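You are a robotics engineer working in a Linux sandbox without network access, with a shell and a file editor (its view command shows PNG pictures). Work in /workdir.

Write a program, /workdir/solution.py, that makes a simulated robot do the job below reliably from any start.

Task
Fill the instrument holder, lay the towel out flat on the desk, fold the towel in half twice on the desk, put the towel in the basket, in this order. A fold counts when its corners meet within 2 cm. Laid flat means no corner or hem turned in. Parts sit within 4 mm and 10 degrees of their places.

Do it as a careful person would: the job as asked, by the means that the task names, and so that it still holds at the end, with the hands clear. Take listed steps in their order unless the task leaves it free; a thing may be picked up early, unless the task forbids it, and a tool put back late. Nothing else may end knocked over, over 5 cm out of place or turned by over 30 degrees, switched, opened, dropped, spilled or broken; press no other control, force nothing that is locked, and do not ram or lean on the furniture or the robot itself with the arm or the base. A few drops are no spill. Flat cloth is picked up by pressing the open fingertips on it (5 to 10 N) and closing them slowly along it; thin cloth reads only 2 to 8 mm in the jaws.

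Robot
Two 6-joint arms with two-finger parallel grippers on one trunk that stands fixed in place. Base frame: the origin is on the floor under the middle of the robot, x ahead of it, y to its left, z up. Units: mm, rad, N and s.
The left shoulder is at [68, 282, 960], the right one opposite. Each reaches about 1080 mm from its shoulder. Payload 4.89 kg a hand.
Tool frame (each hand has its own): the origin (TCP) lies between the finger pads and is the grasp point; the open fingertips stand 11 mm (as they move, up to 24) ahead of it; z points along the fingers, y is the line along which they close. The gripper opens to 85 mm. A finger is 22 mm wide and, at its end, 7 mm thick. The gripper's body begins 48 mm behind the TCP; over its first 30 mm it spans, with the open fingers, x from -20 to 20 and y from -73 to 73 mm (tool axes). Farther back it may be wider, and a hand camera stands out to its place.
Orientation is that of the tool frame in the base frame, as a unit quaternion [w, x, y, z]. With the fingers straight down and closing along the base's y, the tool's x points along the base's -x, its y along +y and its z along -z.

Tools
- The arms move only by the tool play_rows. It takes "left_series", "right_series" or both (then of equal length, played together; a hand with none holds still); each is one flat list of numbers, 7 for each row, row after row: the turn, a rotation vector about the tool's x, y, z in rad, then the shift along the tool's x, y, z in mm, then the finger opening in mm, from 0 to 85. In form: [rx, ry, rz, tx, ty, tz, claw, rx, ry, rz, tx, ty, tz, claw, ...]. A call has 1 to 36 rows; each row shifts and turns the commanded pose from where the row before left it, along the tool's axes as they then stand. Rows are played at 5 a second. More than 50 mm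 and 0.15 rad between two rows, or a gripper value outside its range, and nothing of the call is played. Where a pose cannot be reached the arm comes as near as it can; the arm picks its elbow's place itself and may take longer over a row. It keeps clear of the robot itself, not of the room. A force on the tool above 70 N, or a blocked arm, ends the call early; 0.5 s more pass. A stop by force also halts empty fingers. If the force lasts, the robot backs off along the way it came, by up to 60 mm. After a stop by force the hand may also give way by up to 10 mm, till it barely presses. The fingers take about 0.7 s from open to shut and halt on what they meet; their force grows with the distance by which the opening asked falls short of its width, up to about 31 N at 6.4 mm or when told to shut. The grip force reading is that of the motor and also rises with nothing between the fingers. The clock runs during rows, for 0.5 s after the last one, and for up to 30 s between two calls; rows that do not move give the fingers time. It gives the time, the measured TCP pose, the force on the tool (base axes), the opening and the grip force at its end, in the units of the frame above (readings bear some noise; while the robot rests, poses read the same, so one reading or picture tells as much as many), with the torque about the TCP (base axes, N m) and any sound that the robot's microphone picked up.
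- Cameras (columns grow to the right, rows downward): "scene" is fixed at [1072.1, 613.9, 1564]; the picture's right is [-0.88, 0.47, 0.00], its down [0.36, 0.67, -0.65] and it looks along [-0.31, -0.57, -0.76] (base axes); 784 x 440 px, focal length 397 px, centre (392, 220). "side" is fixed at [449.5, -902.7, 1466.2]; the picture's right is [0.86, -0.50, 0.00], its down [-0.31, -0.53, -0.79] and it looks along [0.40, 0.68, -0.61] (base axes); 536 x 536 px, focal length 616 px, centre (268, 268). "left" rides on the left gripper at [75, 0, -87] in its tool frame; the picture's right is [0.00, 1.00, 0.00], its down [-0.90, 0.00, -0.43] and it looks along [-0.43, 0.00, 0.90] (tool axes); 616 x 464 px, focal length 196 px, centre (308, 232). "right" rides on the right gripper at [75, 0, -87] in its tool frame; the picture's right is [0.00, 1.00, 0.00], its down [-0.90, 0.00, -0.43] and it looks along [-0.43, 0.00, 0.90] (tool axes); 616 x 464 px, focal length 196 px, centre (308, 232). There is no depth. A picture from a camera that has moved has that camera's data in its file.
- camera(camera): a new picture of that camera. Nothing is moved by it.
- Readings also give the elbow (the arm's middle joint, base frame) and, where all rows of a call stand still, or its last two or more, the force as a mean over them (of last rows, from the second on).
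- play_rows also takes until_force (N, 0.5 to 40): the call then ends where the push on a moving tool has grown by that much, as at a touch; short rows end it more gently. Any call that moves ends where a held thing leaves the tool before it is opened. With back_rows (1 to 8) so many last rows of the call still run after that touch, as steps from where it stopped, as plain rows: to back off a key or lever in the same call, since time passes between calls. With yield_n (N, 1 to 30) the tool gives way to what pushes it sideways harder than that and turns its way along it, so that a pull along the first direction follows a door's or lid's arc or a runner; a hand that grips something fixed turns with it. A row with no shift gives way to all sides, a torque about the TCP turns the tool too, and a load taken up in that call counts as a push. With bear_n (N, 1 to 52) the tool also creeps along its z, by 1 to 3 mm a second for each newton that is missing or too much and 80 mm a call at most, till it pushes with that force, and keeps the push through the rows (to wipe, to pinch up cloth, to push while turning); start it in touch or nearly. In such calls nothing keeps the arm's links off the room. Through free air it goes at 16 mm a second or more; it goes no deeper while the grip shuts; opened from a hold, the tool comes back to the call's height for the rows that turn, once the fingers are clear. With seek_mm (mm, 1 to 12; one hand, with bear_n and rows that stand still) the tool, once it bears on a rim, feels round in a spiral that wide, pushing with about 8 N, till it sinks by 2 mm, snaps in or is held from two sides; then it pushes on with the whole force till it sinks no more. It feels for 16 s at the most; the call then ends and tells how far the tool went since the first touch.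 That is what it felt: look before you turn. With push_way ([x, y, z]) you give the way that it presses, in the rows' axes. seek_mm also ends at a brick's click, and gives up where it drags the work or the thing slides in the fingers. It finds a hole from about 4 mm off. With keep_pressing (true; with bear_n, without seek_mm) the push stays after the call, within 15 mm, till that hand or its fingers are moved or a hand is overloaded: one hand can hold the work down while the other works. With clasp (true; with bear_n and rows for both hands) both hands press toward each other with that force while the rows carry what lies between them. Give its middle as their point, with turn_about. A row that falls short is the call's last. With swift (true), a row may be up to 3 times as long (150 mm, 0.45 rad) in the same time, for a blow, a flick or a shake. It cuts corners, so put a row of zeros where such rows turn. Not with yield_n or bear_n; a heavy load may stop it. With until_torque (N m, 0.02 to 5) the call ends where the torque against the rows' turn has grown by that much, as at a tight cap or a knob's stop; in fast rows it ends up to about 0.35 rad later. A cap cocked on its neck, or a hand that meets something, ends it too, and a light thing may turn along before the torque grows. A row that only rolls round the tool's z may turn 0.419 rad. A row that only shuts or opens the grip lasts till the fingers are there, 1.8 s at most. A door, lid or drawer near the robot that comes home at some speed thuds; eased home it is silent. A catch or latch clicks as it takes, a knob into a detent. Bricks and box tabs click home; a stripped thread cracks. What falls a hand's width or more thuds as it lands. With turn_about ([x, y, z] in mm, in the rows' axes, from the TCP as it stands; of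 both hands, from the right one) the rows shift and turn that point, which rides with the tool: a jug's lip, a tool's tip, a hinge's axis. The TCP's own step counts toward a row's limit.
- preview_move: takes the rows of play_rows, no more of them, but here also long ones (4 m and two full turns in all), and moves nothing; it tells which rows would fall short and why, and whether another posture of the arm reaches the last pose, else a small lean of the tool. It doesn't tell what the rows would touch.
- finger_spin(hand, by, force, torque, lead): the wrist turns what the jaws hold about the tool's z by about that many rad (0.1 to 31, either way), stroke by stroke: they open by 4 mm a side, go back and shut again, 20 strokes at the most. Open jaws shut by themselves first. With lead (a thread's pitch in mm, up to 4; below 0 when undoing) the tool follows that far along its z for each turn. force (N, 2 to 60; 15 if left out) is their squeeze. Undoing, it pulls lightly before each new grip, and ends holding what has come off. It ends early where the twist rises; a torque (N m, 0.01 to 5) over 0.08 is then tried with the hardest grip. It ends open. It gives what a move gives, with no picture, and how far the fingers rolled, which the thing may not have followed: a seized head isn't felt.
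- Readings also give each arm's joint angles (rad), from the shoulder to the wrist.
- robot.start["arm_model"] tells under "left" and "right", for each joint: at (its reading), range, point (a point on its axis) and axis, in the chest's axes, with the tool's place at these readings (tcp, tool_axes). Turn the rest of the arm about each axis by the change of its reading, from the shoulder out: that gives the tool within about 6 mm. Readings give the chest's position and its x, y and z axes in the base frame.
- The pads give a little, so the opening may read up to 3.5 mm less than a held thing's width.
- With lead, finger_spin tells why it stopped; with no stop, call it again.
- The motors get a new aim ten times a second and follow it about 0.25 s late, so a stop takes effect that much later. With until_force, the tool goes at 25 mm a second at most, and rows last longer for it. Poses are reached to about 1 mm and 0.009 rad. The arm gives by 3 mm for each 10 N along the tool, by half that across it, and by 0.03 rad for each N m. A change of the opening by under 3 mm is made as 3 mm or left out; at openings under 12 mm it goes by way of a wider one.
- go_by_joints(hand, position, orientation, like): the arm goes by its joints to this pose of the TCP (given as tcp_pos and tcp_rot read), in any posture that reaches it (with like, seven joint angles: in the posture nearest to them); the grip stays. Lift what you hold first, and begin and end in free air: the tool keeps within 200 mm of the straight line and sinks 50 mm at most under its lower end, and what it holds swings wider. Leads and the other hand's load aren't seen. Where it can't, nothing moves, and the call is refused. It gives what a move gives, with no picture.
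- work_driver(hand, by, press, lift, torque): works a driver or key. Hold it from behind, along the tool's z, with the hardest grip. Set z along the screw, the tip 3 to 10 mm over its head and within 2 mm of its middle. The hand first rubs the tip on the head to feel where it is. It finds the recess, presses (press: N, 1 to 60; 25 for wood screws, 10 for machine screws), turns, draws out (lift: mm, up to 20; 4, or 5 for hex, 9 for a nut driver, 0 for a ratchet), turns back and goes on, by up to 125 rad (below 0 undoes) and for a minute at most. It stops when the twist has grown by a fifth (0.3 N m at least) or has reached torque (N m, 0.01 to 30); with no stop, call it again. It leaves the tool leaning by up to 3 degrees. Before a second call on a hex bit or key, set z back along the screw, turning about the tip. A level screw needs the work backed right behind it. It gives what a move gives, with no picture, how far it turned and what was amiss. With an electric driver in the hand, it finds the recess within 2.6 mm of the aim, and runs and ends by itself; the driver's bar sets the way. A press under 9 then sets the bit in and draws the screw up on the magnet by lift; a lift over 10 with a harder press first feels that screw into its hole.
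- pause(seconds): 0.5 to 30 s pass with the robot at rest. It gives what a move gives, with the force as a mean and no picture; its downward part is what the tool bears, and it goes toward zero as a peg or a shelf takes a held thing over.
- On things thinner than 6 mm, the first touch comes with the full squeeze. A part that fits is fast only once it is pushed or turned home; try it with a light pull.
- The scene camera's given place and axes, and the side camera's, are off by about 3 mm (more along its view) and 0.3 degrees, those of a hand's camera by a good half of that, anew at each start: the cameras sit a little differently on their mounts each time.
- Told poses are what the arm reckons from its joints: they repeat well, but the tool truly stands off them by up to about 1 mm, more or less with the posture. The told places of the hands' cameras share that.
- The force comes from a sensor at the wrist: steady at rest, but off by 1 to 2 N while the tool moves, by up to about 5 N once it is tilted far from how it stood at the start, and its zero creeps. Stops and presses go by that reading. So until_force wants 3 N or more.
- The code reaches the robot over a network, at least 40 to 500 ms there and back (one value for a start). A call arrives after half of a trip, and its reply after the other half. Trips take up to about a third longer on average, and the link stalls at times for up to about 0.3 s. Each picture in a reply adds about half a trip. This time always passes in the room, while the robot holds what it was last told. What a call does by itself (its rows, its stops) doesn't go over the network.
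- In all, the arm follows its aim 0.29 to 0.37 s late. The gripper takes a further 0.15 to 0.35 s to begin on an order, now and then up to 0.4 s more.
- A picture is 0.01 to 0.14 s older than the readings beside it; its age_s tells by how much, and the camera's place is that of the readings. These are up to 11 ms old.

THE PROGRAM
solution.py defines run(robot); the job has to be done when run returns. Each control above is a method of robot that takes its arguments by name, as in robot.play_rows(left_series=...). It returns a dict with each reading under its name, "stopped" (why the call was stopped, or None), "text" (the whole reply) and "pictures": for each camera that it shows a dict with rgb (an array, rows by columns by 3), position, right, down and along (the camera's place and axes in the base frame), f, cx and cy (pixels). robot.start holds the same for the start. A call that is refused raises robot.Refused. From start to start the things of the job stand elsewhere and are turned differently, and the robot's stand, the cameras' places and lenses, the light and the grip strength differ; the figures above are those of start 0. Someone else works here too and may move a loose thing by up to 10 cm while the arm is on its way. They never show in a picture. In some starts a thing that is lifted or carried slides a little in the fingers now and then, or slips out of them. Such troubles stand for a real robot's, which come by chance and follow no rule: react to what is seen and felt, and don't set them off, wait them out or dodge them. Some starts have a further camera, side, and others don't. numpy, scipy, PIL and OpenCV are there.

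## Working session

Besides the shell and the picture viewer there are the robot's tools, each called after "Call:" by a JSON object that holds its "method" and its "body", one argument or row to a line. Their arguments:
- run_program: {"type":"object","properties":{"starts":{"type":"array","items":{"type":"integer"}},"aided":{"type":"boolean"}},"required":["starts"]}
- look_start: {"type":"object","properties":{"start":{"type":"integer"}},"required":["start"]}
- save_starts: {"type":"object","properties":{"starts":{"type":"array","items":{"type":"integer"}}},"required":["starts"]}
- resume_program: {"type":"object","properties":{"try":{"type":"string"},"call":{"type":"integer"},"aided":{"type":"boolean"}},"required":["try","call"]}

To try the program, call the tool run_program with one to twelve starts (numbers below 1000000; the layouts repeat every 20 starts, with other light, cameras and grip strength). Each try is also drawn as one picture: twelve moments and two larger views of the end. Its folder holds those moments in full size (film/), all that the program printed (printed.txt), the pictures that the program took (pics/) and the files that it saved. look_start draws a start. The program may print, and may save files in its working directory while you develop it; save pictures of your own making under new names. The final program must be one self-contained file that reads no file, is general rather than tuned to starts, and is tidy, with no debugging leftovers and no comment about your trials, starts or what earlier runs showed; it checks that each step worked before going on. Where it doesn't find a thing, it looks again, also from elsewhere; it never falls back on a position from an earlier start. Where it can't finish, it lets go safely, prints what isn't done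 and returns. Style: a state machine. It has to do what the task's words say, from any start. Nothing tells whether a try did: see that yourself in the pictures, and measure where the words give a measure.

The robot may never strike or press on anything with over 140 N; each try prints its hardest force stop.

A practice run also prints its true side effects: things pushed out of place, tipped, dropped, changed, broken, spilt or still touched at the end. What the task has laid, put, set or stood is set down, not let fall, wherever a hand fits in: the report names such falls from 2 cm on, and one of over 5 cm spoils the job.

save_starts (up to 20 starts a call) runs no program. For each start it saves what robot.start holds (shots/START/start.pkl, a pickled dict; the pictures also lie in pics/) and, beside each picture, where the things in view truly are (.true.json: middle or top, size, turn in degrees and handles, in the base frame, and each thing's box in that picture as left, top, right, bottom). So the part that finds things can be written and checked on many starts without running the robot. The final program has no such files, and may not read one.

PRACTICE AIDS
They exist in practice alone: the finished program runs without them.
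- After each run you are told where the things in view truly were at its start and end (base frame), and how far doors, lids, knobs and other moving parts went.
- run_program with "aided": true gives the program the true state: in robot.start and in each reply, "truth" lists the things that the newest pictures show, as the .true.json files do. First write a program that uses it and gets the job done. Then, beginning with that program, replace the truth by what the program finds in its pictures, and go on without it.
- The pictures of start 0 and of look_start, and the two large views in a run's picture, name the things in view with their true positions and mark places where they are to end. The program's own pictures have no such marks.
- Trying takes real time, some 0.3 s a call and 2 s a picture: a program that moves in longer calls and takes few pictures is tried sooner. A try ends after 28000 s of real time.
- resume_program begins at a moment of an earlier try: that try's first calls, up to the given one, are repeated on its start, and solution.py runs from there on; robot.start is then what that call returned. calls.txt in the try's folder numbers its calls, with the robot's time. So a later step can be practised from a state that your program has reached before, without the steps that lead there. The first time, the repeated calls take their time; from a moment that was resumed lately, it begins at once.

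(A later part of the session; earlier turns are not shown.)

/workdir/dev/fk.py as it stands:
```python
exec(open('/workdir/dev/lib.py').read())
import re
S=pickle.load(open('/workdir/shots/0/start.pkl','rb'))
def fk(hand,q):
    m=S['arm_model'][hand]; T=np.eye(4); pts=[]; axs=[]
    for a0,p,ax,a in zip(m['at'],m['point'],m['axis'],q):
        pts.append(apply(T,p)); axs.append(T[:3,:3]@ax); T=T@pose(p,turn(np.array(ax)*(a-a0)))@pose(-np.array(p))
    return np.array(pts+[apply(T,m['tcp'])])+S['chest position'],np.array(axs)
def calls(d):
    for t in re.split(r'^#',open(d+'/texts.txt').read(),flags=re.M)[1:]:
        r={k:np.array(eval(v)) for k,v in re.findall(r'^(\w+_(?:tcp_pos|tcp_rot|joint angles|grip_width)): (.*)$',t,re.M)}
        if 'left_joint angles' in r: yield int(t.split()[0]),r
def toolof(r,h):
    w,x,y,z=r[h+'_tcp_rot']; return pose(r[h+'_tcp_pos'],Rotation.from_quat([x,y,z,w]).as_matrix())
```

```bash
cd /workdir; cat src/65_towel_states.py
```

```text
class TowelWork(TowelHands):
    """The states that spread the towel, fold it and put it in the basket."""

    def __init__(self, rig, desk):
        super().__init__(rig, desk)
        self.holding = "right"  # the hand that keeps its corner while the other takes a new one
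        self.setbacks = 0       # since the towel was last picked up

    def size(self):
        """Length along x and width along y at which the towel is taken next."""
        return {1: (Cloth.length, Cloth.width), 2: (Cloth.width, Cloth.length / 2),
                4: (Cloth.length / 2, Cloth.width / 2)}[self.layers]

    def find_basket(self, attempt):
        """State: find the basket, and with it the free strip of the desk."""
        rig, desk, views = self.rig, self.desk, []
        height, yaw = ((270, 0.0), (300, 0.3), (340, -0.4))[attempt % 3]
        rig.claw["right"] = OPEN
        for y in (-480, -330):
            rig.travel({"right": pose((830, y, desk.z + height), pointing(yaw))}, 0)
            views.append(rig.look("right"))
        desk.find_basket(views)
        self.bounds = (footprint(desk.basket, box_outline(*Basket.size))[:, 1].max(),
                       footprint(desk.holder, box_outline(*Holder.size))[:, 1].min())
        self.lane = min(np.mean(self.bounds), -90)
        return "take corner"

    def take_corner(self, attempt):
        """State: the right hand pinches a likely corner, another at each attempt, or else the middle."""
        self.holding, self.setbacks = "right", 0
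        cloth = self.overview()
        corners = cloth.corners() if self.layers == 1 else []  # folded, it opens only if taken by its top layer
        corners.sort(key=lambda corner: -corner.merit - dist(corner.place, cloth.middle) / 70)
        first, middle = attempt % 3, Corner(cloth.middle, [towards(2.0), towards(3.0)], 0)
        self.pinch("right", corners[first:] + corners[:first] + [middle])
        return "take tail"

    def take_tail(self, _):
        """State: one hand hangs the towel up and trails it; the other pinches the end, a true corner."""
        self.layers, holding, free = 1, self.holding, OTHER[self.holding]
        side, x = SIDE[holding], self.desk.edge + 110
        self.hang(holding, -170 * side)
        self.rig.go(holding, self.bearing(holding, (x, 240 * side), 160),
                    self.bearing(holding, (x, 280 * side), 210), step=25)
        corners = self.corners_at(free, (x, -20 * side))
        self.pinch(free, sorted(corners, key=lambda corner: side * corner.place[1])[:2])
        return "lay diagonal"

    def lay_diagonal(self, _):
        """State: drawn onto the desk by a diagonal, the towel shows its other two corners."""
        rig, edge = self.rig, self.desk.edge
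        left = np.array([edge + 165, self.bounds[0] + 480])
        self.hoist((edge - 105, left[1] - 230), 460, 400)
        gap, fuller = self.stretch(538), max(SIDE, key=rig.width)
        if gap < 500 or rig.width(fuller) > 7:  # no clean pair of opposite corners
            self.holding = OTHER[fuller if rig.width(fuller) > 7 else self.holding]
            return "take tail"
        rig.move(self.pair((edge - 105, left[1] - 230), gap, 70), still=3)
        right = left + gap * towards(-1.12)
        rig.move({"left": self.bearing("left", (edge - 20, left[1]), 60),
                  "right": self.bearing("right", (edge - 20, left[1]) + gap * towards(-1.4), 60)},
                 {"left": self.bearing("left", left, 85), "right": self.bearing("right", right, 70)}, step=25)
        rig.go("right", self.bearing("right", right + (-10, 25), 16), step=20)
        self.release(["right"], 40, (0, 0, 70))
        return "take neighbour"

    def take_neighbour(self, _):
        """State: the right hand takes the corner that makes a short side with the left hand's."""
        rig, edge, left = self.rig, self.desk.edge, self.fingers("left")
        for _ in range(2):
            corners = self.corners_at("right", (edge + 70, left[1] - 260))
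            LOG("neighbour", [(c.place.round().tolist(), round(float(c.merit), 2), round(dist(c.place, left))) for c in corners])  #DBG
            next_to = [corner for corner in corners if corner.merit > 0.3 and corner.place[0] > edge + 3
                       and 190 < dist(corner.place, left) < 310]
            if next_to:
                self.pinch("right", next_to)
                return "lay flat"
            rig.go("left", shifted(rig.tool("left"), (15, 0, 45)), step=15, still=1)
        self.holding = "right"  # the left hand seems to hold no true corner
        self.pinch("right", [corner for corner in corners if dist(corner.place, left) > 250])
        return "take tail"

    def lay_flat(self, _, turned=(0.8, -0.8)):
        """State: hang the towel by a short side and draw it over the desk's edge, which combs it out."""
        edge = self.desk.edge
        self.hoist((edge - 105, self.lane), 228, 490, turned)
        gap = self.stretch(Cloth.width)
        end = min(self.farthest(self.lane + gap / 2, 0.5), edge + Cloth.length - 16)
        self.rig.move(self.pair((edge - 105, self.lane), gap, 70, turned), still=3)
        way = ((edge, 50), (end - 180, 50), (end - 120, 45), (end - 60, 32), (end, 14))
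        self.rig.move(*(self.pair((x, self.lane), gap, height, turned) for x, height in way), step=25, still=2)
        self.release(SIDE, 28, (18, 0, 50))
        return "check flat"

    def turn_over(self, attempt):
        """State: clamp the near corners, which lie well, and lay the towel out anew from those."""
        corners = self.square_up()
        self.clamp({"left": corners[3, 1] - self.inset, "right": corners[0, 1] + self.inset})
        return self.lay_flat(attempt, turned=(0.0, 0.0))

    def check_flat(self, _):
        """State: slide the towel wholly onto the desk and see that it lies as a full rectangle."""
        edge = self.desk.edge
        for _ in range(5):
            cloth = self.overview()
            corners, missing, stray = cloth.quad()
            short = 2 * self.size() - dist(corners, np.roll(corners, -1, 0))
            LOG("flat?", corners.round().tolist(), short, missing, stray, cloth.area / Cloth.length / Cloth.width)  #DBG
            if corners[:, 0].min() > edge - 4 and abs(short).max() < 16 and missing.max() < 8 and stray < 13:
                return "fold"
            if short[3] > 70 or cloth.area < 0.6 * Cloth.length * Cloth.width:
                break
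            if corners[:, 0].min() > edge + 1 or short[[0, 2]].max() < 16 and corners[:, 0].min() > edge - 4:
                if abs(short[3]) < 30 and missing[[0, 3]].max() < 14:
                    return "turn over"
                break
            far, along = corners[1:3].mean(0), unit(corners[1:3].sum(0) - corners[[0, 3]].sum(0))
            shift = np.clip(edge + Cloth.length + 8 - far[0], 10, 70)
            middle = far - along * max(far[0] + shift - self.farthest(self.lane + 115, 0.5), 40)
            self.slide([middle + 115 * side * across(along) for side in (1, -1)],
                       np.array([shift, self.lane - middle[1]]), -heading(along))
        raise Setback("the towel does not lie flat")

    def square_up(self):
        """Turn and slide the towel until its near hem overhangs the edge evenly; returns its corners."""
        goal = np.array([self.desk.edge - self.overhangs[self.layers], self.lane])
        for attempt in range(7):
            corners = self.overview(goal[0] + 10).quad()[0]
            middle, sides = corners.mean(0), np.roll(corners, -1, 0) - corners
            LOG("square", corners.round().tolist(), GAPS())  #DBG
            along = max(sides[0] - sides[2], sides[1] - sides[3], key=np.linalg.norm)
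            angle, hem = (0.6 - heading(along)) % np.pi - 0.6, corners[[3, 0]]
            if abs(angle) > 0.5:
                shift = self.turning_place(dist(corners, middle).max()) - middle
            elif abs(hem[:, 0] - goal[0]).max() < 3 + attempt / 2 and abs(middle[1] - goal[1]) < 30:
                return corners
            else:
                angle, middle = wrap(np.pi / 2 - heading(hem[0] - hem[1])), hem.mean(0) + 80 * unit(along)
                shift = goal - middle - turn(UP * angle)[:2, :2] @ (hem.mean(0) - middle)
            way = towards(np.pi / 2 - angle / 2) if abs(angle) > 0.5 else across(unit(along))
            radius = max([r for r in range(60, 130, 5) if outside(middle + r * way, corners) < -22], default=60)
            self.slide([middle + radius * way, middle - radius * way], shift, angle)
        raise Setback("the towel does not slide into place")

    def turning_place(self, radius):
        """The spot nearest the lane's near end where a towel of this radius can turn freely."""
        grid = Grid.around((self.desk.edge + radius - 15, self.lane), 60, 5)
        room = np.min([outside(grid.xy, hull_of(thing)) for thing in self.desk.things()]
                      + [grid.xy[..., 0] - self.desk.edge + 25], 0)
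        score = np.minimum(room, radius + 10) - 0.1 * dist(grid.xy, grid.xy.mean((0, 1)))
        return grid.xy.reshape(-1, 2)[score.argmax()]

    def fold(self, _):
        """State: clamp the near corners and lay them on the far ones."""
        rig, edge, (length, width) = self.rig, self.desk.edge, self.size()
        corners = self.square_up()
        near = {"left": corners[3], "right": corners[0]}
        self.clamp({hand: near[hand][1] - self.inset * side for hand, side in SIDE.items()})
        # A corner lands beyond the fingers by what they took of it.  The second fold draws the outer
        # layer back against the inner one, and both folds allow for that.
        lead = (-3, -6) if self.layers == 1 else (1, 0)
        bite = {hand: np.subtract((edge - near[hand][0], 0), lead) for hand in SIDE}
        gap, y = self.gap(), corners[[0, 3], 1].mean()

        def stance(xy, height, lean=0.0, skew=0.0):
            return self.pair(xy, gap, height, lean=lean, skew=skew)

        def landing():
            """The middle between the fingertips, and their skew, that bring the corners together."""
            far = {hand: self.outline(hand).tip((1, side)) for hand, side in SIDE.items()}
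            LOG("far", far)  #DBG
            if abs(dist(far["left"], far["right"]) - width) > 35:
                raise Setback("the far corners are not in view")
            left, right = (far[hand] - bite[hand] for hand in SIDE)
            return (left + right) / 2, heading(left - right) - np.pi / 2

        # Drawing back first brings the far hem within the reach of upright fingers.
        far_x = min(self.farthest(y + gap / 2, 0.03) + 10, edge + length - 30)
        back, radius = 1.2 * (edge + length - 18 - far_x), length / 2 - 18
        rig.move(stance((edge - 10, y), 25, 0.9), stance((edge - 0.55 * back, y), max(0.83 * back, 30), 0.6),
                 stance((far_x - length / 2 - 0.3 * radius, y), 0.88 * radius, 0.2),
                 stance((far_x - length / 2 + 0.1 * radius, y), 0.93 * radius), step=25, still=2)
        goal, skew = landing()
        rig.move(*(stance(goal - short * radius * towards(skew), 6 * self.layers + high * radius, 0, skew)
                   for short, high in ((0.62, 0.75), (0.38, 0.52), (0.2, 0.28))), step=20, still=2)
        goal, skew = landing()
        rig.move(stance(goal, 8 + 6 * self.layers, 0, skew), step=12, still=2)
        LOG("release at", goal, skew, bite, rig.where("left"), rig.where("right"))  #DBG
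        self.release(SIDE, 10 + 6 * self.layers, (10, 0, 70))
        self.layers *= 2
        return "check fold"

    def is_folded(self, cloth):
        """Corners that miss each other make the outline too large; a hem turned in makes it too small."""
        excess = np.sort(cv2.minAreaRect(np.float32(cloth.outline))[1]) - np.sort(self.size())
        LOG("excess", excess, cloth.area / np.prod(self.size()))  #DBG
        return (excess < (13, 19)).all() and cloth.area > 0.88 * np.prod(self.size())

    def check_fold(self, _):
        """State: see that the corners meet."""
        cloth = self.overview()
        LOG("folded?", self.layers, cloth.quad()[0].round().tolist(), "GAP", GAPS())  #DBG
        if not self.is_folded(cloth):
            raise Setback("the corners do not meet")
        return "fold" if self.layers == 2 else "put in basket"

    def put_in_basket(self, _):
        """State: clamp all four corners at once and lay the towel into the basket, its far end first."""
        rig, desk, (length, width) = self.rig, self.desk, self.size()
        inset = 36  # farther from the corners, these droop and land turned under
        y = self.square_up()[3, 1] - inset
        LOG("before basket GAP", GAPS())  #DBG
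        self.clamp({"right": y})
        free, end, side = length - self.overhangs[4], 27 - length / 2, width / 2 - inset

        def over(x, y, height, lean=0.0):
            yaw = heading(desk.basket[:, 0])
            return self.tip("right", apply(desk.basket, (x, y, 0)), Basket.floor + height, yaw + np.pi / 2, lean, yaw)

        rig.go("right", *(self.tip("right", (desk.edge + x, y), height, lean=lean)
                          for x, height, lean in ((5, 35, 0.7), (70, 130, 0.4), (150, free + 90, 0))), step=25)
        rig.go("right", over(0, 0, free + 90), step=25, still=3)
        self.keeps("right")
        desk.find_basket([rig.look("right")])
        rig.go("right", over(end + free - 23, 0.35 * side, free + 90), step=25, still=3)
        rig.go("right", over(end + free - 23, 0.35 * side, free + 10),
               over(end + 0.45 * free, 0.55 * side, 0.65 * free, 0.2),
               over(end + 0.15 * free, 0.75 * side, 0.3 * free, 0.4), over(end, side, 16, 0.45), step=15, still=2)
        rig.look("right"); LOG("held GAP", GAPS())  #DBG
        self.release(["right"], 34, (-22, 0, 70))
        return "check basket"

    def check_basket(self, _):
        """State: see that the towel lies inside the basket, still folded."""
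        rig, desk = self.rig, self.desk
        rig.claw["right"] = OPEN
        rig.travel({"right": self.tip("right", desk.basket[:2, 3] + (0, 60), 220)}, 0)
        view = rig.look("right")
        desk.find_basket([view])
        cloth, rim = Cloth(view, desk.z + 17), footprint(desk.basket, box_outline(*Basket.size))
        LOG("basket?", cloth.quad()[0].round().tolist(), "GAP", GAPS())  #DBG
        if outside(cloth.outline, rim).max() > 0 or not self.is_folded(cloth):
            raise Setback("the towel does not lie folded in the basket")
        return "done"

    def free_hands(self):
        """Open the empty hands and lift them clear; tells whether one still holds the towel."""
        for hand in SIDE:
            if self.rig.holds(hand):
                self.holding = hand
            else:
                self.release([hand], max(self.rig.width(hand), 30), (0, 0, 60))
        return self.rig.holds(self.holding)

    def let_go(self, _):
        """Set the towel down on the desk if a hand holds it."""
        if self.free_hands():
            hand, edge = self.holding, self.desk.edge
            self.hang(hand, self.lane)
            self.rig.go(hand, self.bearing(hand, (edge + 150, self.lane), 300),
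                        self.bearing(hand, (edge + 330, self.lane), 30), step=25)
            self.release([hand], 40, (0, 0, 120))

    def recover(self, attempt):
        """State: go on from a hold that is left, unless that has failed before; else start afresh."""
        self.setbacks += 1
        if self.setbacks > 1:
            self.let_go(attempt)
        elif self.free_hands():
            return "take tail"
        return "find basket"
```

```bash
cd /workdir; cat src/90_main.py; cat src/50_holder.py
```

```text
# -------------------------------------------------------------------- the state machine

class Job:
    """Runs the states in turn; a setback leads to a state that frees the hands and looks again."""

    def __init__(self, robot):
        rig = Rig(robot)
        robot.rig = self.rig = rig  #DBG
        self.troubles = (Setback, robot.Refused)
        self.desk = desk = Desk(rig)
        self.holder = holder = HolderWork(rig, desk)
        self.towel = towel = TowelWork(rig, desk)
        # name: (action, state after a setback, visits allowed)
        self.states = {
            "survey": (desk.survey, "survey", 4),
            "pick part": (holder.pick, "set part down", 24),
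            "place part": (holder.place, "set part down", 16),
            "set part down": (holder.let_go, "set part down", 16),
            "check holder": (holder.check, "check holder", 12),
            "find basket": (towel.find_basket, "find basket", 30),
            "take corner": (towel.take_corner, "recover towel", 20),
            "take tail": (towel.take_tail, "recover towel", 40),
            "lay diagonal": (towel.lay_diagonal, "recover towel", 40),
            "take neighbour": (towel.take_neighbour, "recover towel", 24),
            "lay flat": (towel.lay_flat, "recover towel", 14),
            "turn over": (towel.turn_over, "recover towel", 14),
            "check flat": (towel.check_flat, "recover towel", 28),
            "fold": (towel.fold, "recover towel", 12),
            "check fold": (towel.check_fold, "recover towel", 12),
            "put in basket": (towel.put_in_basket, "recover towel", 4),
            "check basket": (towel.check_basket, "recover towel", 4),
            "recover towel": (towel.recover, "recover towel", 40),
        }

    def run(self, state="survey"):
        visits = dict.fromkeys(self.states, 0)
        while state != "done":
            action, retreat, allowed = self.states[state]
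            if self.rig.reading['clock'] > LIMIT: return  #DBG
            if visits[state] == allowed:
                return self.give_up(state)
            LOG("STATE", state, visits[state], self.rig.reading["clock"])  #DBG
            visits[state] += 1
            try:
                state = action(visits[state] - 1)
            except self.troubles as trouble:
                print("%s: %s" % (state, trouble))
                state = retreat
        print("Done: the holder is filled and the folded towel lies in the basket.")

    def give_up(self, state):
        steps = ["fill the holder", "lay the towel flat and fold it twice", "put the towel in the basket"]
        done = 0 if len(self.desk.filled) < len(Holder.kinds) else 1 + (self.towel.layers == 4)
        try:
            (self.holder if self.towel.lane is None else self.towel).let_go(0)
        except self.troubles as trouble:
            print("letting go: %s" % trouble)
        print("Gave up at '%s'. Not done: %s." % (state, "; ".join(steps[done:])))


def run(robot):
    Job(robot).run()
# ------------------------------------------------------------------- filling the holder

class Grasp:
    """The hand's pose in the part's frame, and the part's turns at which it is taken and set down."""

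    def __init__(self, hold, width, opening, taken, seated):
        self.hold, self.width, self.opening, self.taken, self.seated = hold, width, opening, taken, seated


class HolderWork:
    """The states in which the left hand sets the instruments into the holder."""
    # Offsets along the tool's x and y at which a pocket is tried, from the middle outwards.
    search = [(0, 0), (0, 0), (1.8, 0), (-1.8, 0), (0, 1.6), (0, -1.6), (3.4, 0), (-3.4, 0), (0, 0)]
    depth = Holder.foam - Holder.floor

    def __init__(self, rig, desk):
        self.rig, self.desk, self.arm = rig, desk, rig.arms["left"]
        self.number = self.kind = self.grasp = None
        self.held = None   # the part's pose in the tool frame
        self.felt = set()  # numbers of the parts that were felt to stand on their pocket's floor

    def within_reach(self, place, hold):
        """The hand's pose for a part at this place; at the limit of reach the part tilts a little."""
        return self.arm.leaned(place @ hold, 5, pivot=place[:3, 3] + 8 * UP, most=0.2)

    def ease(self, place, hold, hand, space):
        """A score for holding a part so: it wants reach and room, and little turn of the wrist."""
        goal = place @ hold
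        spare, roll, lowest = self.arm.posture(goal)
        if spare < -40 or goal[2, 2] > -0.45 or not self.arm.reaches(self.within_reach(place, hold), 4):
            return -1e3
        points = apply(goal, hand)
        return (space.room(points, 12) - 0.5 * abs(roll) - 10 * abs(goal[2, 1]) + 0.3 * min(spare - 12, 0)
                + min(points[:, 2].min() - self.desk.z, 0) + 0.1 * min(lowest - self.desk.z - 170, 0))

    def plan(self, part):
        """The grasp with the most room both at the part and at its pocket."""
        desk, kind = self.desk, part.kind
        ends = ((part.place, Space(desk.things(but=[part.place]))),
                (Holder.seat(desk.holder, self.number), Space(desk.things(but=[part.place, desk.holder]))))
        best = (-100, None)
        for lean in sorted(np.arange(-0.9, 0.91, 0.15), key=abs):
            if best[0] > 11 - 8 * abs(lean):
                break
            for (yaw, along, width), gap in itertools.product(kind.grips, (24, 12)):
                level = kind.tip_level + 6 * np.cos(lean) + 11 * abs(np.sin(lean))
                hold = pose((along, 0, level), pointing(yaw, lean)) @ pose((0, 0, 6 - fingertip(width)))
                scores = np.array([[self.ease(place @ spin, hold, hand, space) for spin in kind.turns]
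                                   for (place, space), more in zip(ends, (gap, 10))
                                   for hand in [hand_points(min(OPEN, width + more))]])
                score = scores.max(1).min() - 8 * abs(lean) + 0.25 * (gap - 24) - 0.3 * along
                if score > best[0]:
                    best = score, Grasp(hold, width, min(OPEN, width + gap),
                                        *(kind.turns[index] for index in scores.argmax(1)))
        if best[1] is None:
            raise Setback("the %s is out of reach" % kind.name)
        LOG("plan", kind.name, best[0], "lean", np.degrees(np.arccos(-0.999999 * best[1].hold[2, 2])), best[1].width, best[1].opening)  #DBG
        return best[1]

    def refit(self, part):
        """Update the part's pose from a new picture; returns the hand's pose for taking it."""
        place, agreement = fit_pose([self.rig.look("left")], part.kind.shape, part.place,
                                    np.multiply(part.freedom, (1, 1, 0.2, 0.1, 0.1, 0.6)))
        LOG("refit", part.kind.name, (place - part.place)[:2, 3], agreement, "err", ERR(part.kind, place))  #DBG
        if agreement < 0.5:
            raise Setback("the %s is not where it was" % part.kind.name)
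        part.place = place
        goal = place @ self.grasp.taken @ self.grasp.hold
        lowest = apply(goal, hand_points(self.grasp.width))[:, 2].min()
        return shifted(goal, UP * max(self.desk.z + 2 - lowest, 0))

    def pick(self, _):
        """State: take the next part in the order of the card."""
        rig, desk = self.rig, self.desk
        wanted = [(number, part) for number, kind in enumerate(Holder.kinds) if number not in desk.filled
                  for part in desk.loose if part.kind is kind]
        if not wanted:
            return "check holder"
        # A part that lies on the holder goes first, as it may cover a pocket.
        self.number, part = min(wanted, key=lambda pair: (
            not pair[1].freedom[2], pair[0], dist(pair[1].middle, desk.holder[:3, 3])))
        self.kind = part.kind
        self.grasp = grasp = self.plan(part)
        rig.claw["left"] = grasp.opening
        goal = part.place @ grasp.taken @ grasp.hold
        rig.travel({"left": at_height(goal, desk.z + 145)}, desk.z + 145)
        goal = self.refit(part)
        if rig.go("left", at_height(goal, desk.z + 135), goal, until_force=8, still=1):
            raise Setback("the fingers met something on the way to the %s" % part.kind.name)
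        rig.go("left", self.refit(part))
        rig.jaws(["left"], grasp.width - 4, rows=2)
        rig.jaws(["left"], 0.0)
        if not -5 < rig.width("left") - grasp.width < 4:
            raise Setback("the jaws did not close on the %s" % part.kind.name)
        seen = inverse(rig.tool("left")) @ part.place
        self.held = pose(seen[:3, 3] * (1, 0, 1), inverse(grasp.hold))
        desk.loose.remove(part)
        return "place part"

    def over_pocket(self, height):
        """The hand's pose with the held part's foot so high over the floor of its pocket."""
        seat, hold = Holder.seat(self.desk.holder, self.number) @ self.grasp.seated, inverse(self.held)
        return self.within_reach(seat, hold) @ self.held @ pose(height * UP) @ hold

    def carry(self, goal):
        """Take the held part to the goal slowly and low, round the other things where it can."""
        rig, desk = self.rig, self.desk
        load = np.vstack([hand_points(self.grasp.width), apply(self.held, self.kind.shape.points[::3])])
        space = Space(desk.things() + desk.heap)
        start, middle = rig.route("left", goal, 0)[:2]
        best = (np.inf, None)
        for aside in [(0, 0), *circle(60, 8), *circle(130, 8)]:
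            via = shifted(middle, at(aside, 0.0))
            if np.any(aside) and (via[0, 3] < desk.edge + 50 or not self.arm.reaches(via)):
                continue
            way = [blend(a, b, share) for a, b in ((start, via), (via, goal))
                   for share in np.linspace(0, 1, 4 + int(dist(a[:3, 3], b[:3, 3]) / 24))[:-1]] + [goal]
            points = [apply(station, load) for station in way]
            heights = [station[2, 3] + max(space.lift(cloud, 10, 17), desk.z + 25 - cloud[:, 2].min())
                       for station, cloud in zip(way, points)]
            heights = ndimage.maximum_filter1d(heights, 3)
            cost = sum(heights - goal[2, 3] + 20)
            if cost < best[0]:
                best = cost, [at_height(station, z) for station, z in zip(way, heights)]
        rig.go("left", shifted(start, 8 * UP), *best[1], goal, step=26, still=1)

    def aim(self):
        """Look at the holder and at the held part, which may have slid; tells if the holder has moved."""
        view, before = self.rig.look("left"), self.desk.holder
        pads, down = pose(UP * (fingertip(self.grasp.width) - 8)), -view.tool[2, :3]
        in_camera = inverse(view.camera) @ view.tool

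        def slid(numbers):
            return pads @ nudge([*(numbers[0] * down + (numbers[1], 0, 0)), 0, numbers[2], 0]) @ inverse(pads)

        def fit(guess):
            found, agreement = align(
                [view], self.kind.shape, lambda three, _: in_camera @ slid(three + guess) @ self.held,
                (1.5, 0.25, 0.01), reaches=(10, 8, 6, 4, 3, 2, 2))
            return agreement - 0.012 * guess[0] - 0.04 * abs(guess[1]), tuple(found + guess)

        agreement, numbers = fit((0, 0, 0))
        if agreement < 0.66:
            agreement, numbers = max(map(fit, itertools.product((0, 5, 10), (0, 4, -4), (0,))))
        LOG("in hand", self.kind.name, np.multiply(numbers, (1, 1, 57.3)), agreement, "foot", (slid(numbers) @ self.held - self.held)[:3, 3], "err", ERR(self.kind, view.tool @ self.held), ERR(self.kind, view.tool @ slid(numbers) @ self.held))  #DBG
        if agreement > 0.5:
            self.held = slid(numbers) @ self.held
        view.free *= 1 - view.shadow(apply(view.tool @ self.held, self.kind.shape.corners), grow=3)
        self.desk.find_holder([view])
        return dist(before[:3, 3], self.desk.holder[:3, 3]) > 5

    def place(self, _):
        """State: carry the part over its pocket, lower it by feel and let go once it sits."""
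        rig = self.rig
        for _ in range(3):
            self.carry(self.over_pocket(self.depth + 14))
            if not self.aim():
                break
        rim = self.depth  # a part that has slid down in the fingers meets rim and floor sooner
        for offset in self.search:
            aside = at(self.over_pocket(0)[:2, :2] @ offset, 0.0)
            rig.go("left", shifted(self.over_pocket(self.depth + 4), aside), step=8, until_force=5, still=1)
            rig.go("left", shifted(self.over_pocket(-2), aside), step=2, until_force=4)
            above = rig.where("left")[2] - self.over_pocket(0)[2, 3]
            LOG("insert", self.kind.name, offset, above, rig.force("left"))  #DBG
            if rig.width("left") < self.grasp.width - 7:
                raise Setback("the %s slipped out of the fingers" % self.kind.name)
            if above < max(9.5, rim - 8):
                break
            rim = max(rim, above)
            rig.go("left", self.over_pocket(self.depth + 12), step=8, still=1)
            self.aim()
        else:
            raise Setback("the %s does not go into its pocket" % self.kind.name)
        rig.jaws(["left"], min(OPEN, self.grasp.width + 10), still=2)
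        rig.go("left", shifted(rig.tool("left"), 35 * UP), step=15)
        if above < 2.5:
            self.felt.add(self.number)
        if not self.is_home(self.number):
            raise Setback("the %s rests on the rim of its pocket" % self.kind.name)
        self.desk.filled.add(self.number)
        return "pick part"

    def is_home(self, number):
        """Unless it is known, touch the part's top to tell; a part that stands proud is eased in."""
        if number in self.felt:
            return True
        rig, space, hand = self.rig, Space(self.desk.things()), hand_points(0)
        top = apply(Holder.seat(self.desk.holder, number), UP * Holder.kinds[number].shape.height)
        options = [self.arm.leaned(pose(top + fingertip(0) * UP, pointing(yaw)), 8, pivot=top)
                   for yaw in np.arange(-2.4, 1.7, 0.4)]
        goal = max(options, key=lambda option: space.room(apply(option, hand[hand[:, 2] < 0]), 15)
                   - np.linalg.norm(rotvec(inverse(option) @ rig.tool("left"))))
        goal = shifted(goal, (top[2] - apply(goal, hand)[:, 2].min()) * UP)
        rig.claw["left"] = 0.0
        rig.travel({"left": shifted(goal, 18 * UP)}, self.desk.z + 140)
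        rig.go("left", shifted(goal, -4 * UP), step=3, until_force=4)
        LOG("proud", number, rig.where("left")[2] - goal[2, 3], "room", space.room(apply(goal, hand[hand[:, 2] < 0])))  #DBG
        if rig.where("left")[2] - goal[2, 3] > 3.5:
            rig.go("left", *(shifted(rig.tool("left"), at(aside, 0.0)) for aside in [*circle(4, 12), (0, 0)]),
                   still=5, bear_n=5)
            LOG("proud after easing", number, rig.where("left")[2] - goal[2, 3])  #DBG
        if rig.where("left")[2] - goal[2, 3] <= 3.5:
            self.felt.add(number)
        rig.go("left", shifted(goal, 35 * UP), step=15)
        return number in self.felt

    def let_go(self, _):
        """State: set down what the hand holds, and lift the hand clear."""
        rig = self.rig
        if rig.claw["left"] == 0:  # a part that got away may have knocked the others
            self.felt.clear()
        if rig.holds("left"):
            rig.go("left", at_height(rig.tool("left"), self.desk.z + 15), step=5, until_force=5)
        rig.jaws(["left"], min(OPEN, rig.width("left") + 14), still=2)
        rig.go("left", at_height(rig.tool("left"), max(rig.where("left")[2], self.desk.z + 160)))
        return "check holder"

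    def check(self, attempt):
        """State: see which pockets hold their part, and where the other parts are."""
        desk = self.desk
        views = desk.sweep(attempt)
        desk.find_holder(views)
        near = desk.circle_holder((1.3, -1.3))
        desk.find_holder(near)
        desk.filled = {number for number in range(len(Holder.kinds))
                       if seated(views[1:2] + near, desk.holder, number)}
        desk.find_parts(views + near, strays=True)
        if len(desk.filled) == len(Holder.kinds):
            desk.filled = set(filter(self.is_home, desk.filled))
            desk.find_parts(views + near, strays=True)
        missing = [kind.name for number, kind in enumerate(Holder.kinds) if number not in desk.filled]
        if missing and not desk.loose:
            raise Setback("not found: " + ", ".join(missing))
        return "pick part" if missing else "find basket"
```

```bash
cd /workdir/dev; cat sub.py; cat t_room.py; cat t_mock.py; cat lay.py; cat st.sh; ls /workdir; ls /workdir/runs 2>/dev/null | tail -15
```

```text
def sub(f,a,b):
    f='/workdir/'+f; s=open(f).read(); assert s.count(a)==1,(f,a,s.count(a)); open(f,'w').write(s.replace(a,b))
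def between(f,a,z,b):
    f='/workdir/'+f; s=open(f).read(); assert s.count(a)==1,(f,a,s.count(a)); i=s.index(a); j=s.index(z,i+1) if z else len(s); open(f,'w').write(s[:i]+b+s[j:])
exec(open('/workdir/dev/fk.py').read())
import collections
R=collections.defaultdict(list)
for d in sys.argv[1:]:
    st={}; s=None; desk=Desk(None); desk.filled=set(range(6)); on=False
    for l in open(d+'/log.txt'):
        if l.startswith('STATE'): s=' '.join(l.split()[1:-2]); on|=s=='find basket'
        m=re.match(r'  #(\d+)',l)
        if m and on: st[int(m.group(1))]=s
        m=re.match(r'(holder|basket) \[(.*?)\] (\S+)',l)
        if m: setattr(desk,m.group(1),upright(np.array(m.group(2).split(),float),740,np.radians(float(m.group(3)))))
    sp=Space(desk.things()); best={}
    for n,r in calls(d):
        if n in st:
            for h in SIDE:
                T=toolof(r,h); a=sp.room(apply(T,hand_points(float(r[h+'_grip_width']))),60); b=sp.room(fk(h,r[h+'_joint angles'])[0][4:7],150)
                for k,v in (((st[n],h,'hand'),a),((st[n],h,'wrist'),b-60)): best[k]=min(best.get(k,(1e9,)),(round(v),d[-3:]+'#%d'%n))
    for k,v in best.items(): R[k].append(v)
for k in sorted(R):
    v=sorted(R[k])[:5]
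    if v[0][0]<40: print(k,v)
exec(open('/workdir/dev/lib.py').read())
S=pickle.load(open('/workdir/shots/0/start.pkl','rb'))
GAPS=lambda:None; START=0; PEEK=lambda *a:0
class Mock:
    class Refused(Exception): pass
    def __init__(s):
        s.start=S; s.T={}; s.w=dict.fromkeys(SIDE,85.); s.t=0; s.poly=None; s.lean={h:0 for h in SIDE}; s.arms={h:Arm(S,h) for h in SIDE}; s.roll={h:0 for h in SIDE}; s.near=1e9
        for h in SIDE:
            w,x,y,z=S[h+'_tcp_rot']; s.T[h]=pose(S[h+'_tcp_pos'],Rotation.from_quat([x,y,z,w]).as_matrix())
    def read(s):
        r={'stopped':None,'clock':s.t}
        for h in SIDE:
            x,y,z,w=Rotation.from_matrix(s.T[h][:3,:3]).as_quat(); r.update({h+'_tcp_rot':[w,x,y,z],h+'_tcp_pos':s.T[h][:3,3].copy(),h+'_grip_width':s.w[h],h+'_force':[0,0,0]})
        return r
    def pause(s,seconds): return s.read()
    def play_rows(s,**k):
        R={h:np.reshape(k[h+'_series'],(-1,7)) for h in SIDE if h+'_series' in k}
        for i in range(len(next(iter(R.values())))):
            s.t+=.2
            for h in R:
                r=R[h][i]; assert np.linalg.norm(r[:3])<.15 and np.linalg.norm(r[3:6])<50,r
                s.T[h]=s.T[h]@pose(r[3:6],turn(r[:3])); s.w[h]=max(r[6],9 if w.layers==4 else 5)+.1; assert 0<=r[6]<=85
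                s.lean[h]=max(s.lean[h],np.arccos(min(1,-s.T[h][2,2]))); s.roll[h]=max(s.roll[h],abs(s.arms[h].posture(s.T[h])[1]))
            a,b=(apply(s.T[h],hand_points(s.w[h])[::3]) for h in SIDE); s.near=min(s.near,np.linalg.norm(a[:,None]-b,axis=2).min())
        s.t+=.8; return s.read()
    def camera(s,camera):
        T=s.T[camera]; p=dict(position=apply(T,[75,0,-87]),right=T[:3,:3]@[0,1,0],down=T[:3,:3]@unit([-.9,0,-.43]),along=T[:3,:3]@unit([-.43,0,.9]),f=196,cx=308,cy=232,rgb=np.zeros((464,616,3),np.uint8)+np.uint8([150,115,70]))
        poly=s.poly.pop(0) if len(s.poly)>1 else s.poly[0]
        cv2.fillPoly(p['rgb'],[View(p).project(at(along_outline(np.array(poly,float),10)[0],744)).clip(-5000,5000).astype(np.int32)],(140,45,55)); return {'pictures':{camera:p}}
def rect(x0,x1,y0,y1,a=0):
    P=np.array([[x0,y0],[x1,y0],[x1,y1],[x0,y1]],float); return (P-P.mean(0))@turn(UP*a)[:2,:2].T+P.mean(0)
for yh,yb in ((1,-365),(200,-315)):
    m=Mock(); J=Job(m); w=J.towel; d=J.desk; d.edge=594.; d.holder=upright((880,yh+101),740,0); d.basket=upright((790,yb-105),740,0); d.find_basket=lambda v:None
    FLAPS=lambda *a:None; LOG=lambda *a:None
    def go(state,*polys):
        m.poly=list(polys) or [rect(700,900,-250,-100)]; t=m.t; m.lean={h:0 for h in SIDE}; m.roll=dict(m.lean); m.near=1e9
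        try: n=J.states[state][0](0) if state in J.states else J.give_up('x')
        except Setback as e: n='SETBACK %s'%e
        print(state,'->',n,'%.0f s'%(m.t-t),'lean',np.array([*m.lean.values()]),'roll',np.array([*m.roll.values()]),'near %.0f'%m.near)
    go('find basket'); L=w.lane; go('take corner',rect(700,900,-250,-100,.3)); go('take tail',[(700,90),(630,0),(640,-200),(760,-200),(770,0)])
    for t in (0,):
        CLOSE=lambda *a:0; w.yaw['right']=np.pi/2; go('lay diagonal'); yl=w.fingers('left')[1]
        go('take neighbour',[(760,yl),(660,yl-230),(990,yl-470)])
        go('lay flat')
    go('check flat',rect(570,990,L-149,L+149,.05),rect(598,1048,L-149,L+149))
    go('turn over',rect(598,1048,L-149,L+149),rect(579,1024,L-149,L+149))
    go('fold',rect(598,1048,L-149,L+149),rect(579,1024,L-149,L+149),rect(650,880,L-149,L+149))
    go('check fold',rect(655,880,L-149,L+149))
    go('fold',rect(655,880,L-149,L+149),rect(610,908,L-112,L+112,.1),rect(577,872,L-112,L+112),rect(700,850,L-112,L+112))
    go('put in basket',rect(700,850,L-112,L+112),rect(640,865,L-75,L+75,.1),rect(574,799,L-75,L+75))
    go('check basket',rect(680,905,yb-180,yb-30)); w.rig.claw.update(left=0,right=0); go('give up'); go('recover towel')
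    m.t=0; d.filled={0,1,2,3,4,5}; J.holder.is_home(1); print('home',m.t)
"""offsets of the four corners by layer (bottom first, relative to the 2nd) after fold 2, before basket, in basket"""
import sys,re
import numpy as np
acc={}
for d in sys.argv[1:]:
    T=None; out=[]; order=None
    for l in open(d+'/log.txt'):
        m=re.search(r'snap \S+ \((\[\[.*?\]\])',l)
        if m: T=np.array(eval(m.group(1)))
        for k in ('folded? 4','before basket','basket?'):
            if l.startswith(k):
                if k=='folded? 4': order=T[:,2].argsort()
                R=(T[order]-T[order][1])[[0,2,3],:2]; acc.setdefault(k,[]).append(R)
                g=np.linalg.norm(T[:,None,:2]-T[:,:2],axis=2).max(); g3=np.linalg.norm(T[:,None]-T,axis=2).max()
                out.append(k[:3]+' '+' '.join('%3d,%3d'%tuple(r) for r in R)+' g%2d/%2d'%(g,g3))
    print(d[-3:],' | '.join(out))
for k,v in acc.items(): print(k,np.median(v,0).tolist())
for d in "$@"; do echo -n "== ${d: -3} "; awk '/STATE find basket 0/{p=1} p' $d/log.txt | grep -E "^(STATE|PRINT|pinched|spread|clamped 1)" | grep -vE "STATE (find basket [1-9]|recover|check fold|check bas)" | awk '/^STATE/{printf "; %s@%d", ($2=="fold"||$2=="put"?$2:($2=="check"?"ck":$3)), $NF} /^PRINT/{printf " !%s", substr($0,index($0,":")+2,28)} /^pinched/{printf " %s%s", substr($2,1,1), $3} /^spread/{printf " g%d", $2} /^clamped/{printf " %s%s", $3,$4}'; echo; done
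dev
pics
runs
shots
solution.py
src
start0
v
022_start79
022_start85
022_start87
023_start130
023_start146
023_start72
023_start78
023_start80
023_start82
023_start85
023_start87
023_start91
023_start96
023_start97
023_start99
```

```bash
cd /workdir; sed -n 1,150p src/30_rigid.py
```

```text
# ------------------------------------------------------ rigid things: shapes and fitting

def along_outline(outline, spacing, margin=0.0):
    """Evenly spread points of a closed outline, with its direction at each."""
    points, ways = [], []
    for a, b in zip(outline, np.roll(outline, -1, 0)):
        length = np.linalg.norm(b - a)
        count = max(1, int(round(length / spacing)))
        for s in margin + (np.arange(count) + 0.5) / count * (length - 2 * margin):
            points.append(a + s * unit(b - a))
            ways.append(unit(b - a))
    return np.array(points), np.array(ways)


class Shape:
    """A solid of convex pieces, standing on z = 0, that can tell its visible edges."""
    signed = False

    def __init__(self, *pieces, marks=()):
        """Pieces and marks are lists of (outline, height); a mark is a line on the first piece."""
        self.pieces = [np.vstack([at(outline, z) for outline, z in rings]) for rings in pieces]
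        self.hulls = [ConvexHull(piece) for piece in self.pieces]
        self.corners = np.vstack(self.pieces)
        self.height = self.corners[:, 2].max()
        edges = []
        for number, (piece, hull) in enumerate(zip(self.pieces, self.hulls)):
            for face, neighbours in enumerate(hull.neighbors):
                for corner, other in enumerate(neighbours):
                    first, second = hull.equations[[face, other], :3]
                    if face < other and first @ second < 0.9999:
                        a, b = piece[np.delete(hull.simplices[face], corner)]
                        count = max(1, int(np.linalg.norm(b - a) / 3.5))
                        edges += [(a + (k + 0.5) / count * (b - a), unit(b - a), first, second, number)
                                  for k in range(count)]
        faces = self.hulls[0].equations
        for outline, z in marks:
            for point, way in zip(*along_outline(at(outline, z), 3.5)):
                normal = faces[(faces @ np.r_[point, 1]).argmax(), :3]
                edges.append((point, way, normal, normal, 0))
        self.points, self.ways, self.first, self.second, self.piece = map(np.array, zip(*edges))
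        self.sharp = ((self.first * self.second).sum(1) < 0.5) | (self.first == self.second).all(1)

    def edges(self, eye):
        """Points and directions of the edges that are seen from this place."""
        sight = eye - self.points
        first, second = (self.first * sight).sum(1) > 0, (self.second * sight).sum(1) > 0
        seen = (first != second) | (first & self.sharp)
        for number, hull in enumerate(self.hulls if len(self.hulls) > 1 else ()):
            which = np.flatnonzero(seen & (self.piece != number))
            start = self.points[which] @ hull.equations[:, :3].T + hull.equations[:, 3] - 1.5
            rate = sight[which] @ hull.equations[:, :3].T + 1e-9
            enters = np.where(rate < 0, -start / rate, 0).max(1, initial=0)
            leaves = np.where(rate > 0, -start / rate, 1).min(1, initial=1)
            seen[which[enters < leaves]] = False
        return self.points[seen], self.ways[seen]


def lathe(*profile):
    return [(circle(radius), z) for radius, z in profile]


def prism(outline, height):
    return [(outline, 0.0), (outline, height)]


class Kind:
    """A kind of instrument: its shape, its colour at a level, and how the jaws may take it."""

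    def __init__(self, name, shape, colour, level, tip_level, grips, symmetry, toppled=()):
        self.name, self.shape, self.colour = name, shape, colour
        self.tip_level = tip_level  # of the fingertips above the part's foot
        self.grips = grips          # yaw of the hand, shift along the part, width between the jaws
        self.turns = [upright((0, 0), 0, 2 * np.pi * k / symmetry) for k in range(symmetry)]
        # The ways it can rest: pose over the support, level of its outline, symmetry about the vertical.
        self.rests = [(np.eye(4), level, symmetry)] + [(rest, rest[2, 3], 1) for rest in toppled]


ROUND = 24
BLOCK = Kind("tone block", Shape(prism(box_outline(99.7, 37), 35.5)), "pale wood", 36, 19,
             [(0, 0, 38)], 2)
COWBELL = Kind("cowbell", Shape(prism(np.array([[35.5, 15.2], [-35.5, 24.2], [-35.5, -24.2],
                                                [35.5, -15.2]]), 28)), "dark", 28, 16,
               [(np.pi / 2, 0, 72), (-np.pi / 2, 0, 72), (0, 7, 42), (np.pi, 7, 42)], 1)
PIPE = Kind("pitch pipe", Shape(lathe((27, 0), (26.7, 22)), marks=lathe((24, 23))), "grey", 23, 13,
            [(0, 0, 53)], ROUND)
BELL = Kind("hand bell", Shape(lathe((23, 0), (15, 26.5), (9, 35), (5, 37)),
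                               lathe((4, 38), (7.5, 80), (7, 86), (4, 91))), "brass", 6, 62,
            [(0, 0, 15)], ROUND, toppled=[pose((-15, 0, 22), turn([0, 1.76, 0]))])
SHAKER = Kind("tube shaker", Shape(lathe((17.6, 0), (17.8, 68.3)), marks=lathe((18, 10), (18, 59.5))),
              "green", 69, 40, [(0, 0, 36)], ROUND, toppled=[pose((-35, 0, 18), turn([0, np.pi / 2, 0]))])


class Part:
    """An instrument outside its pocket; 'freedom' is how its pose may differ from that seen."""

    def __init__(self, kind, place, freedom, score):
        self.kind, self.place, self.freedom, self.score = kind, place, freedom, score

    @property
    def middle(self):
        return apply(self.place, UP * self.kind.shape.height / 2)


class Holder:
    """The tray: a wooden frame round grey foam with red-floored pockets."""
    signed = True
    size, top, foam, floor = (212, 202), 22.0, 20.0, 6.0
    # In the order of the card: kind, middle and outline of each pocket.
    pockets = [(BLOCK, (-39.8, 61.6), box_outline(102.4, 40.7)),
               (COWBELL, (-53.8, -58.6), box_outline(74.6, 52.7)),
               (PIPE, (55.6, -57.6), circle(28.4)),
               (BELL, (-24.9, 3.1), circle(24.4, 36)),
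               (SHAKER, (65.5, 65.6), circle(19.4, 30)),
               (SHAKER, (65.5, 4.0), circle(19.4, 30))]
    kinds = [kind for kind, _, _ in pockets]
    shape = Shape(prism(box_outline(*size), top))

    def __init__(self, filled=()):
        """The edges of the empty pockets and of the frame, all darker on their left."""
        loops = [along_outline(at(outline + middle, self.foam), 4.0, 2.0 * (len(outline) == 4))
                 for number, (_, middle, outline) in enumerate(self.pockets) if number not in filled]
        loops.append(along_outline(at(box_outline(199, 189), self.top), 7.0, 4.0))
        self.points, self.ways = (np.vstack(rows) for rows in zip(*loops))

    @classmethod
    def seat(cls, holder, number):
        """The pose of a part that sits in this pocket."""
        return holder @ upright(cls.pockets[number][1], cls.floor, 0.0)

    def edges(self, eye):
        return self.points, self.ways


class Basket:
    size, top, floor = (300, 210), 40.0, 4.0
    shape = Shape(prism(box_outline(*size), top))
    walls = Shape(prism(box_outline(300, 4) + (0, 103), top), prism(box_outline(4, 210) + (148, 0), top),
                  prism(box_outline(300, 4) - (0, 103), top), prism(box_outline(4, 210) - (148, 0), top))


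def find_edges(view, model, seen_as, reach):
    """Search across the model's projected edges for those of the picture.

    Returns the model's points, the search directions, the pixels found and their weights.
    """
    points, ways = model.edges(inverse(seen_as)[:3, 3])
    pixels = view.pixels(apply(seen_as, points))
    keep = sample(view.free, pixels) > 0.99
    keep &= (abs(pixels - view.centre) < view.centre - reach - 2).all(1)
    points, ways, pixels = points[keep], ways[keep], pixels[keep]
```

```bash
cd /workdir/dev; cp -r ../src src_023; grep -B3 -A3 '#222 ' ../runs/023_start85/log.txt ../runs/022_start85/log.txt | cut -c1-230; cat fk.py; grep -h -E '^(holder|basket) ' ../runs/023_start{85,82,96,87,78}/log.txt | awk '{print $1,$2,$3,$4,$5,$6}' | sort -u | awk 'NR%6==0'
```

```text
../runs/023_start85/log.txt-  #220 play_ t=550.8 rt=1248 15 {'until_force': 4} L [488.8, -58.1, 1256.3] F[0.2, -2.4, -0.1] w4.5 R [490.7, -306.8, 1254.9] F[0.3, 2.5, -0.6] w4.5 stopped in row 9 (left hand): the force on the tool c
../runs/023_start85/log.txt-spread 248.44 [ 0.2 -2.4 -0.1] [ 0.3  2.5 -0.6] 4.5 4.5
../runs/023_start85/log.txt-  #221 play_ t=554.5 rt=1260 13  L [488.9, -56.4, 835.3] F[0.68, -3.33, 0.03] w4.5 R [487.8, -306.3, 834.8] F[0.58, 2.44, -0.92] w4.5 
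../runs/023_start85/log.txt:  #222 play_ t=560.2 rt=1282 24  L [959.5, -52.5, 776.6] F[-0.39, -3.11, 1.55] w4.5 R [969.3, -306.7, 779.2] F[-0.05, 2.16, 0.25] w4.5 
../runs/023_start85/log.txt-  #223 play_ t=562.0 rt=1287 2  L [960.0, -52.2, 776.6] F[-0.26, -1.08, 0.7] w28.5 R [969.8, -307.5, 779.4] F[-0.11, 0.36, -0.03] w28.5 
../runs/023_start85/log.txt-  #224 play_ t=564.0 rt=1291 6  L [972.5, -51.5, 813.3] F[-0.7, -0.4, 0.6] w64.5 R [979.9, -307.1, 811.3] F[-0.2, -0.7, -0.3] w64.5 
../runs/023_start85/log.txt-STATE check flat 0 564.0
--
../runs/022_start85/log.txt-  #219 play_ t=519.1 rt=1324 12  R [681.4, -500.2, 1004.4] F[-0.28, -0.47, -0.19] w66.0 
../runs/022_start85/log.txt-  #220 play_ t=520.7 rt=1333 4  L [780.8, 27.3, 1090.5] F[0.1, 0.4, -0.7] w5.1 
../runs/022_start85/log.txt-  #221 play_ t=523.1 rt=1346 6  L [749.7, -118.6, 1094.0] F[0.0, 0.0, 0.0] w5.1 
../runs/022_start85/log.txt:  #222 play_ t=526.8 rt=1362 14  L [693.6, -160.5, 1320.5] F[-0.69, -0.47, 0.21] w5.1 
../runs/022_start85/log.txt-  #223 play_ t=532.8 rt=1395 26  L [705.0, 280.5, 977.2] F[-0.1, -0.4, -0.7] w5.1 
../runs/022_start85/log.txt-  #224 play_ t=537.0 rt=1413 15  R [704.2, -20.2, 960.3] F[0.18, 0.33, -0.26] w84.9 
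../runs/022_start85/log.txt-  #225 snap s051_right ([[655.0, 62.0, 743.0], [705.0, -132.0, 745.0], [709.0, 282.0, 744.0], [711.0, 278.0, 920.0]], 0.4, 973.0)
exec(open('/workdir/dev/lib.py').read())
import re
S=pickle.load(open('/workdir/shots/0/start.pkl','rb'))
def fk(hand,q):
    m=S['arm_model'][hand]; T=np.eye(4); pts=[]; axs=[]
    for a0,p,ax,a in zip(m['at'],m['point'],m['axis'],q):
        pts.append(apply(T,p)); axs.append(T[:3,:3]@ax); T=T@pose(p,turn(np.array(ax)*(a-a0)))@pose(-np.array(p))
    return np.array(pts+[apply(T,m['tcp'])])+S['chest position'],np.array(axs)
def calls(d):
    for t in re.split(r'^#',open(d+'/texts.txt').read(),flags=re.M)[1:]:
        r={k:np.array(eval(v)) for k,v in re.findall(r'^(\w+_(?:tcp_pos|tcp_rot|joint angles|grip_width)): (.*)$',t,re.M)}
        if 'left_joint angles' in r: yield int(t.split()[0]),r
def toolof(r,h):
    w,x,y,z=r[h+'_tcp_rot']; return pose(r[h+'_tcp_pos'],Rotation.from_quat([x,y,z,w]).as_matrix())
basket [ 789.5 -471.3 739.6] 0.05
basket [ 790.5 -470. 740.1] 0.08
basket [ 793.1 -473.3 739.9] 0.27
holder [888.2 190. 740.1] -84.86 0.84
holder [909.8 123. 741. ] -167.64
holder [910.7 121.7 741. ] -167.7
holder [912.9 156.9 739.9] -71.35 0.9
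holder [913.8 157.6 739.9] -71.35 1.0
holder [915.5 154.4 739.6] 100.57 0.91
holder [917.6 166.8 739.9] 115.58 0.92
holder [918.2 166. 739.9] 115.59 0.96
```

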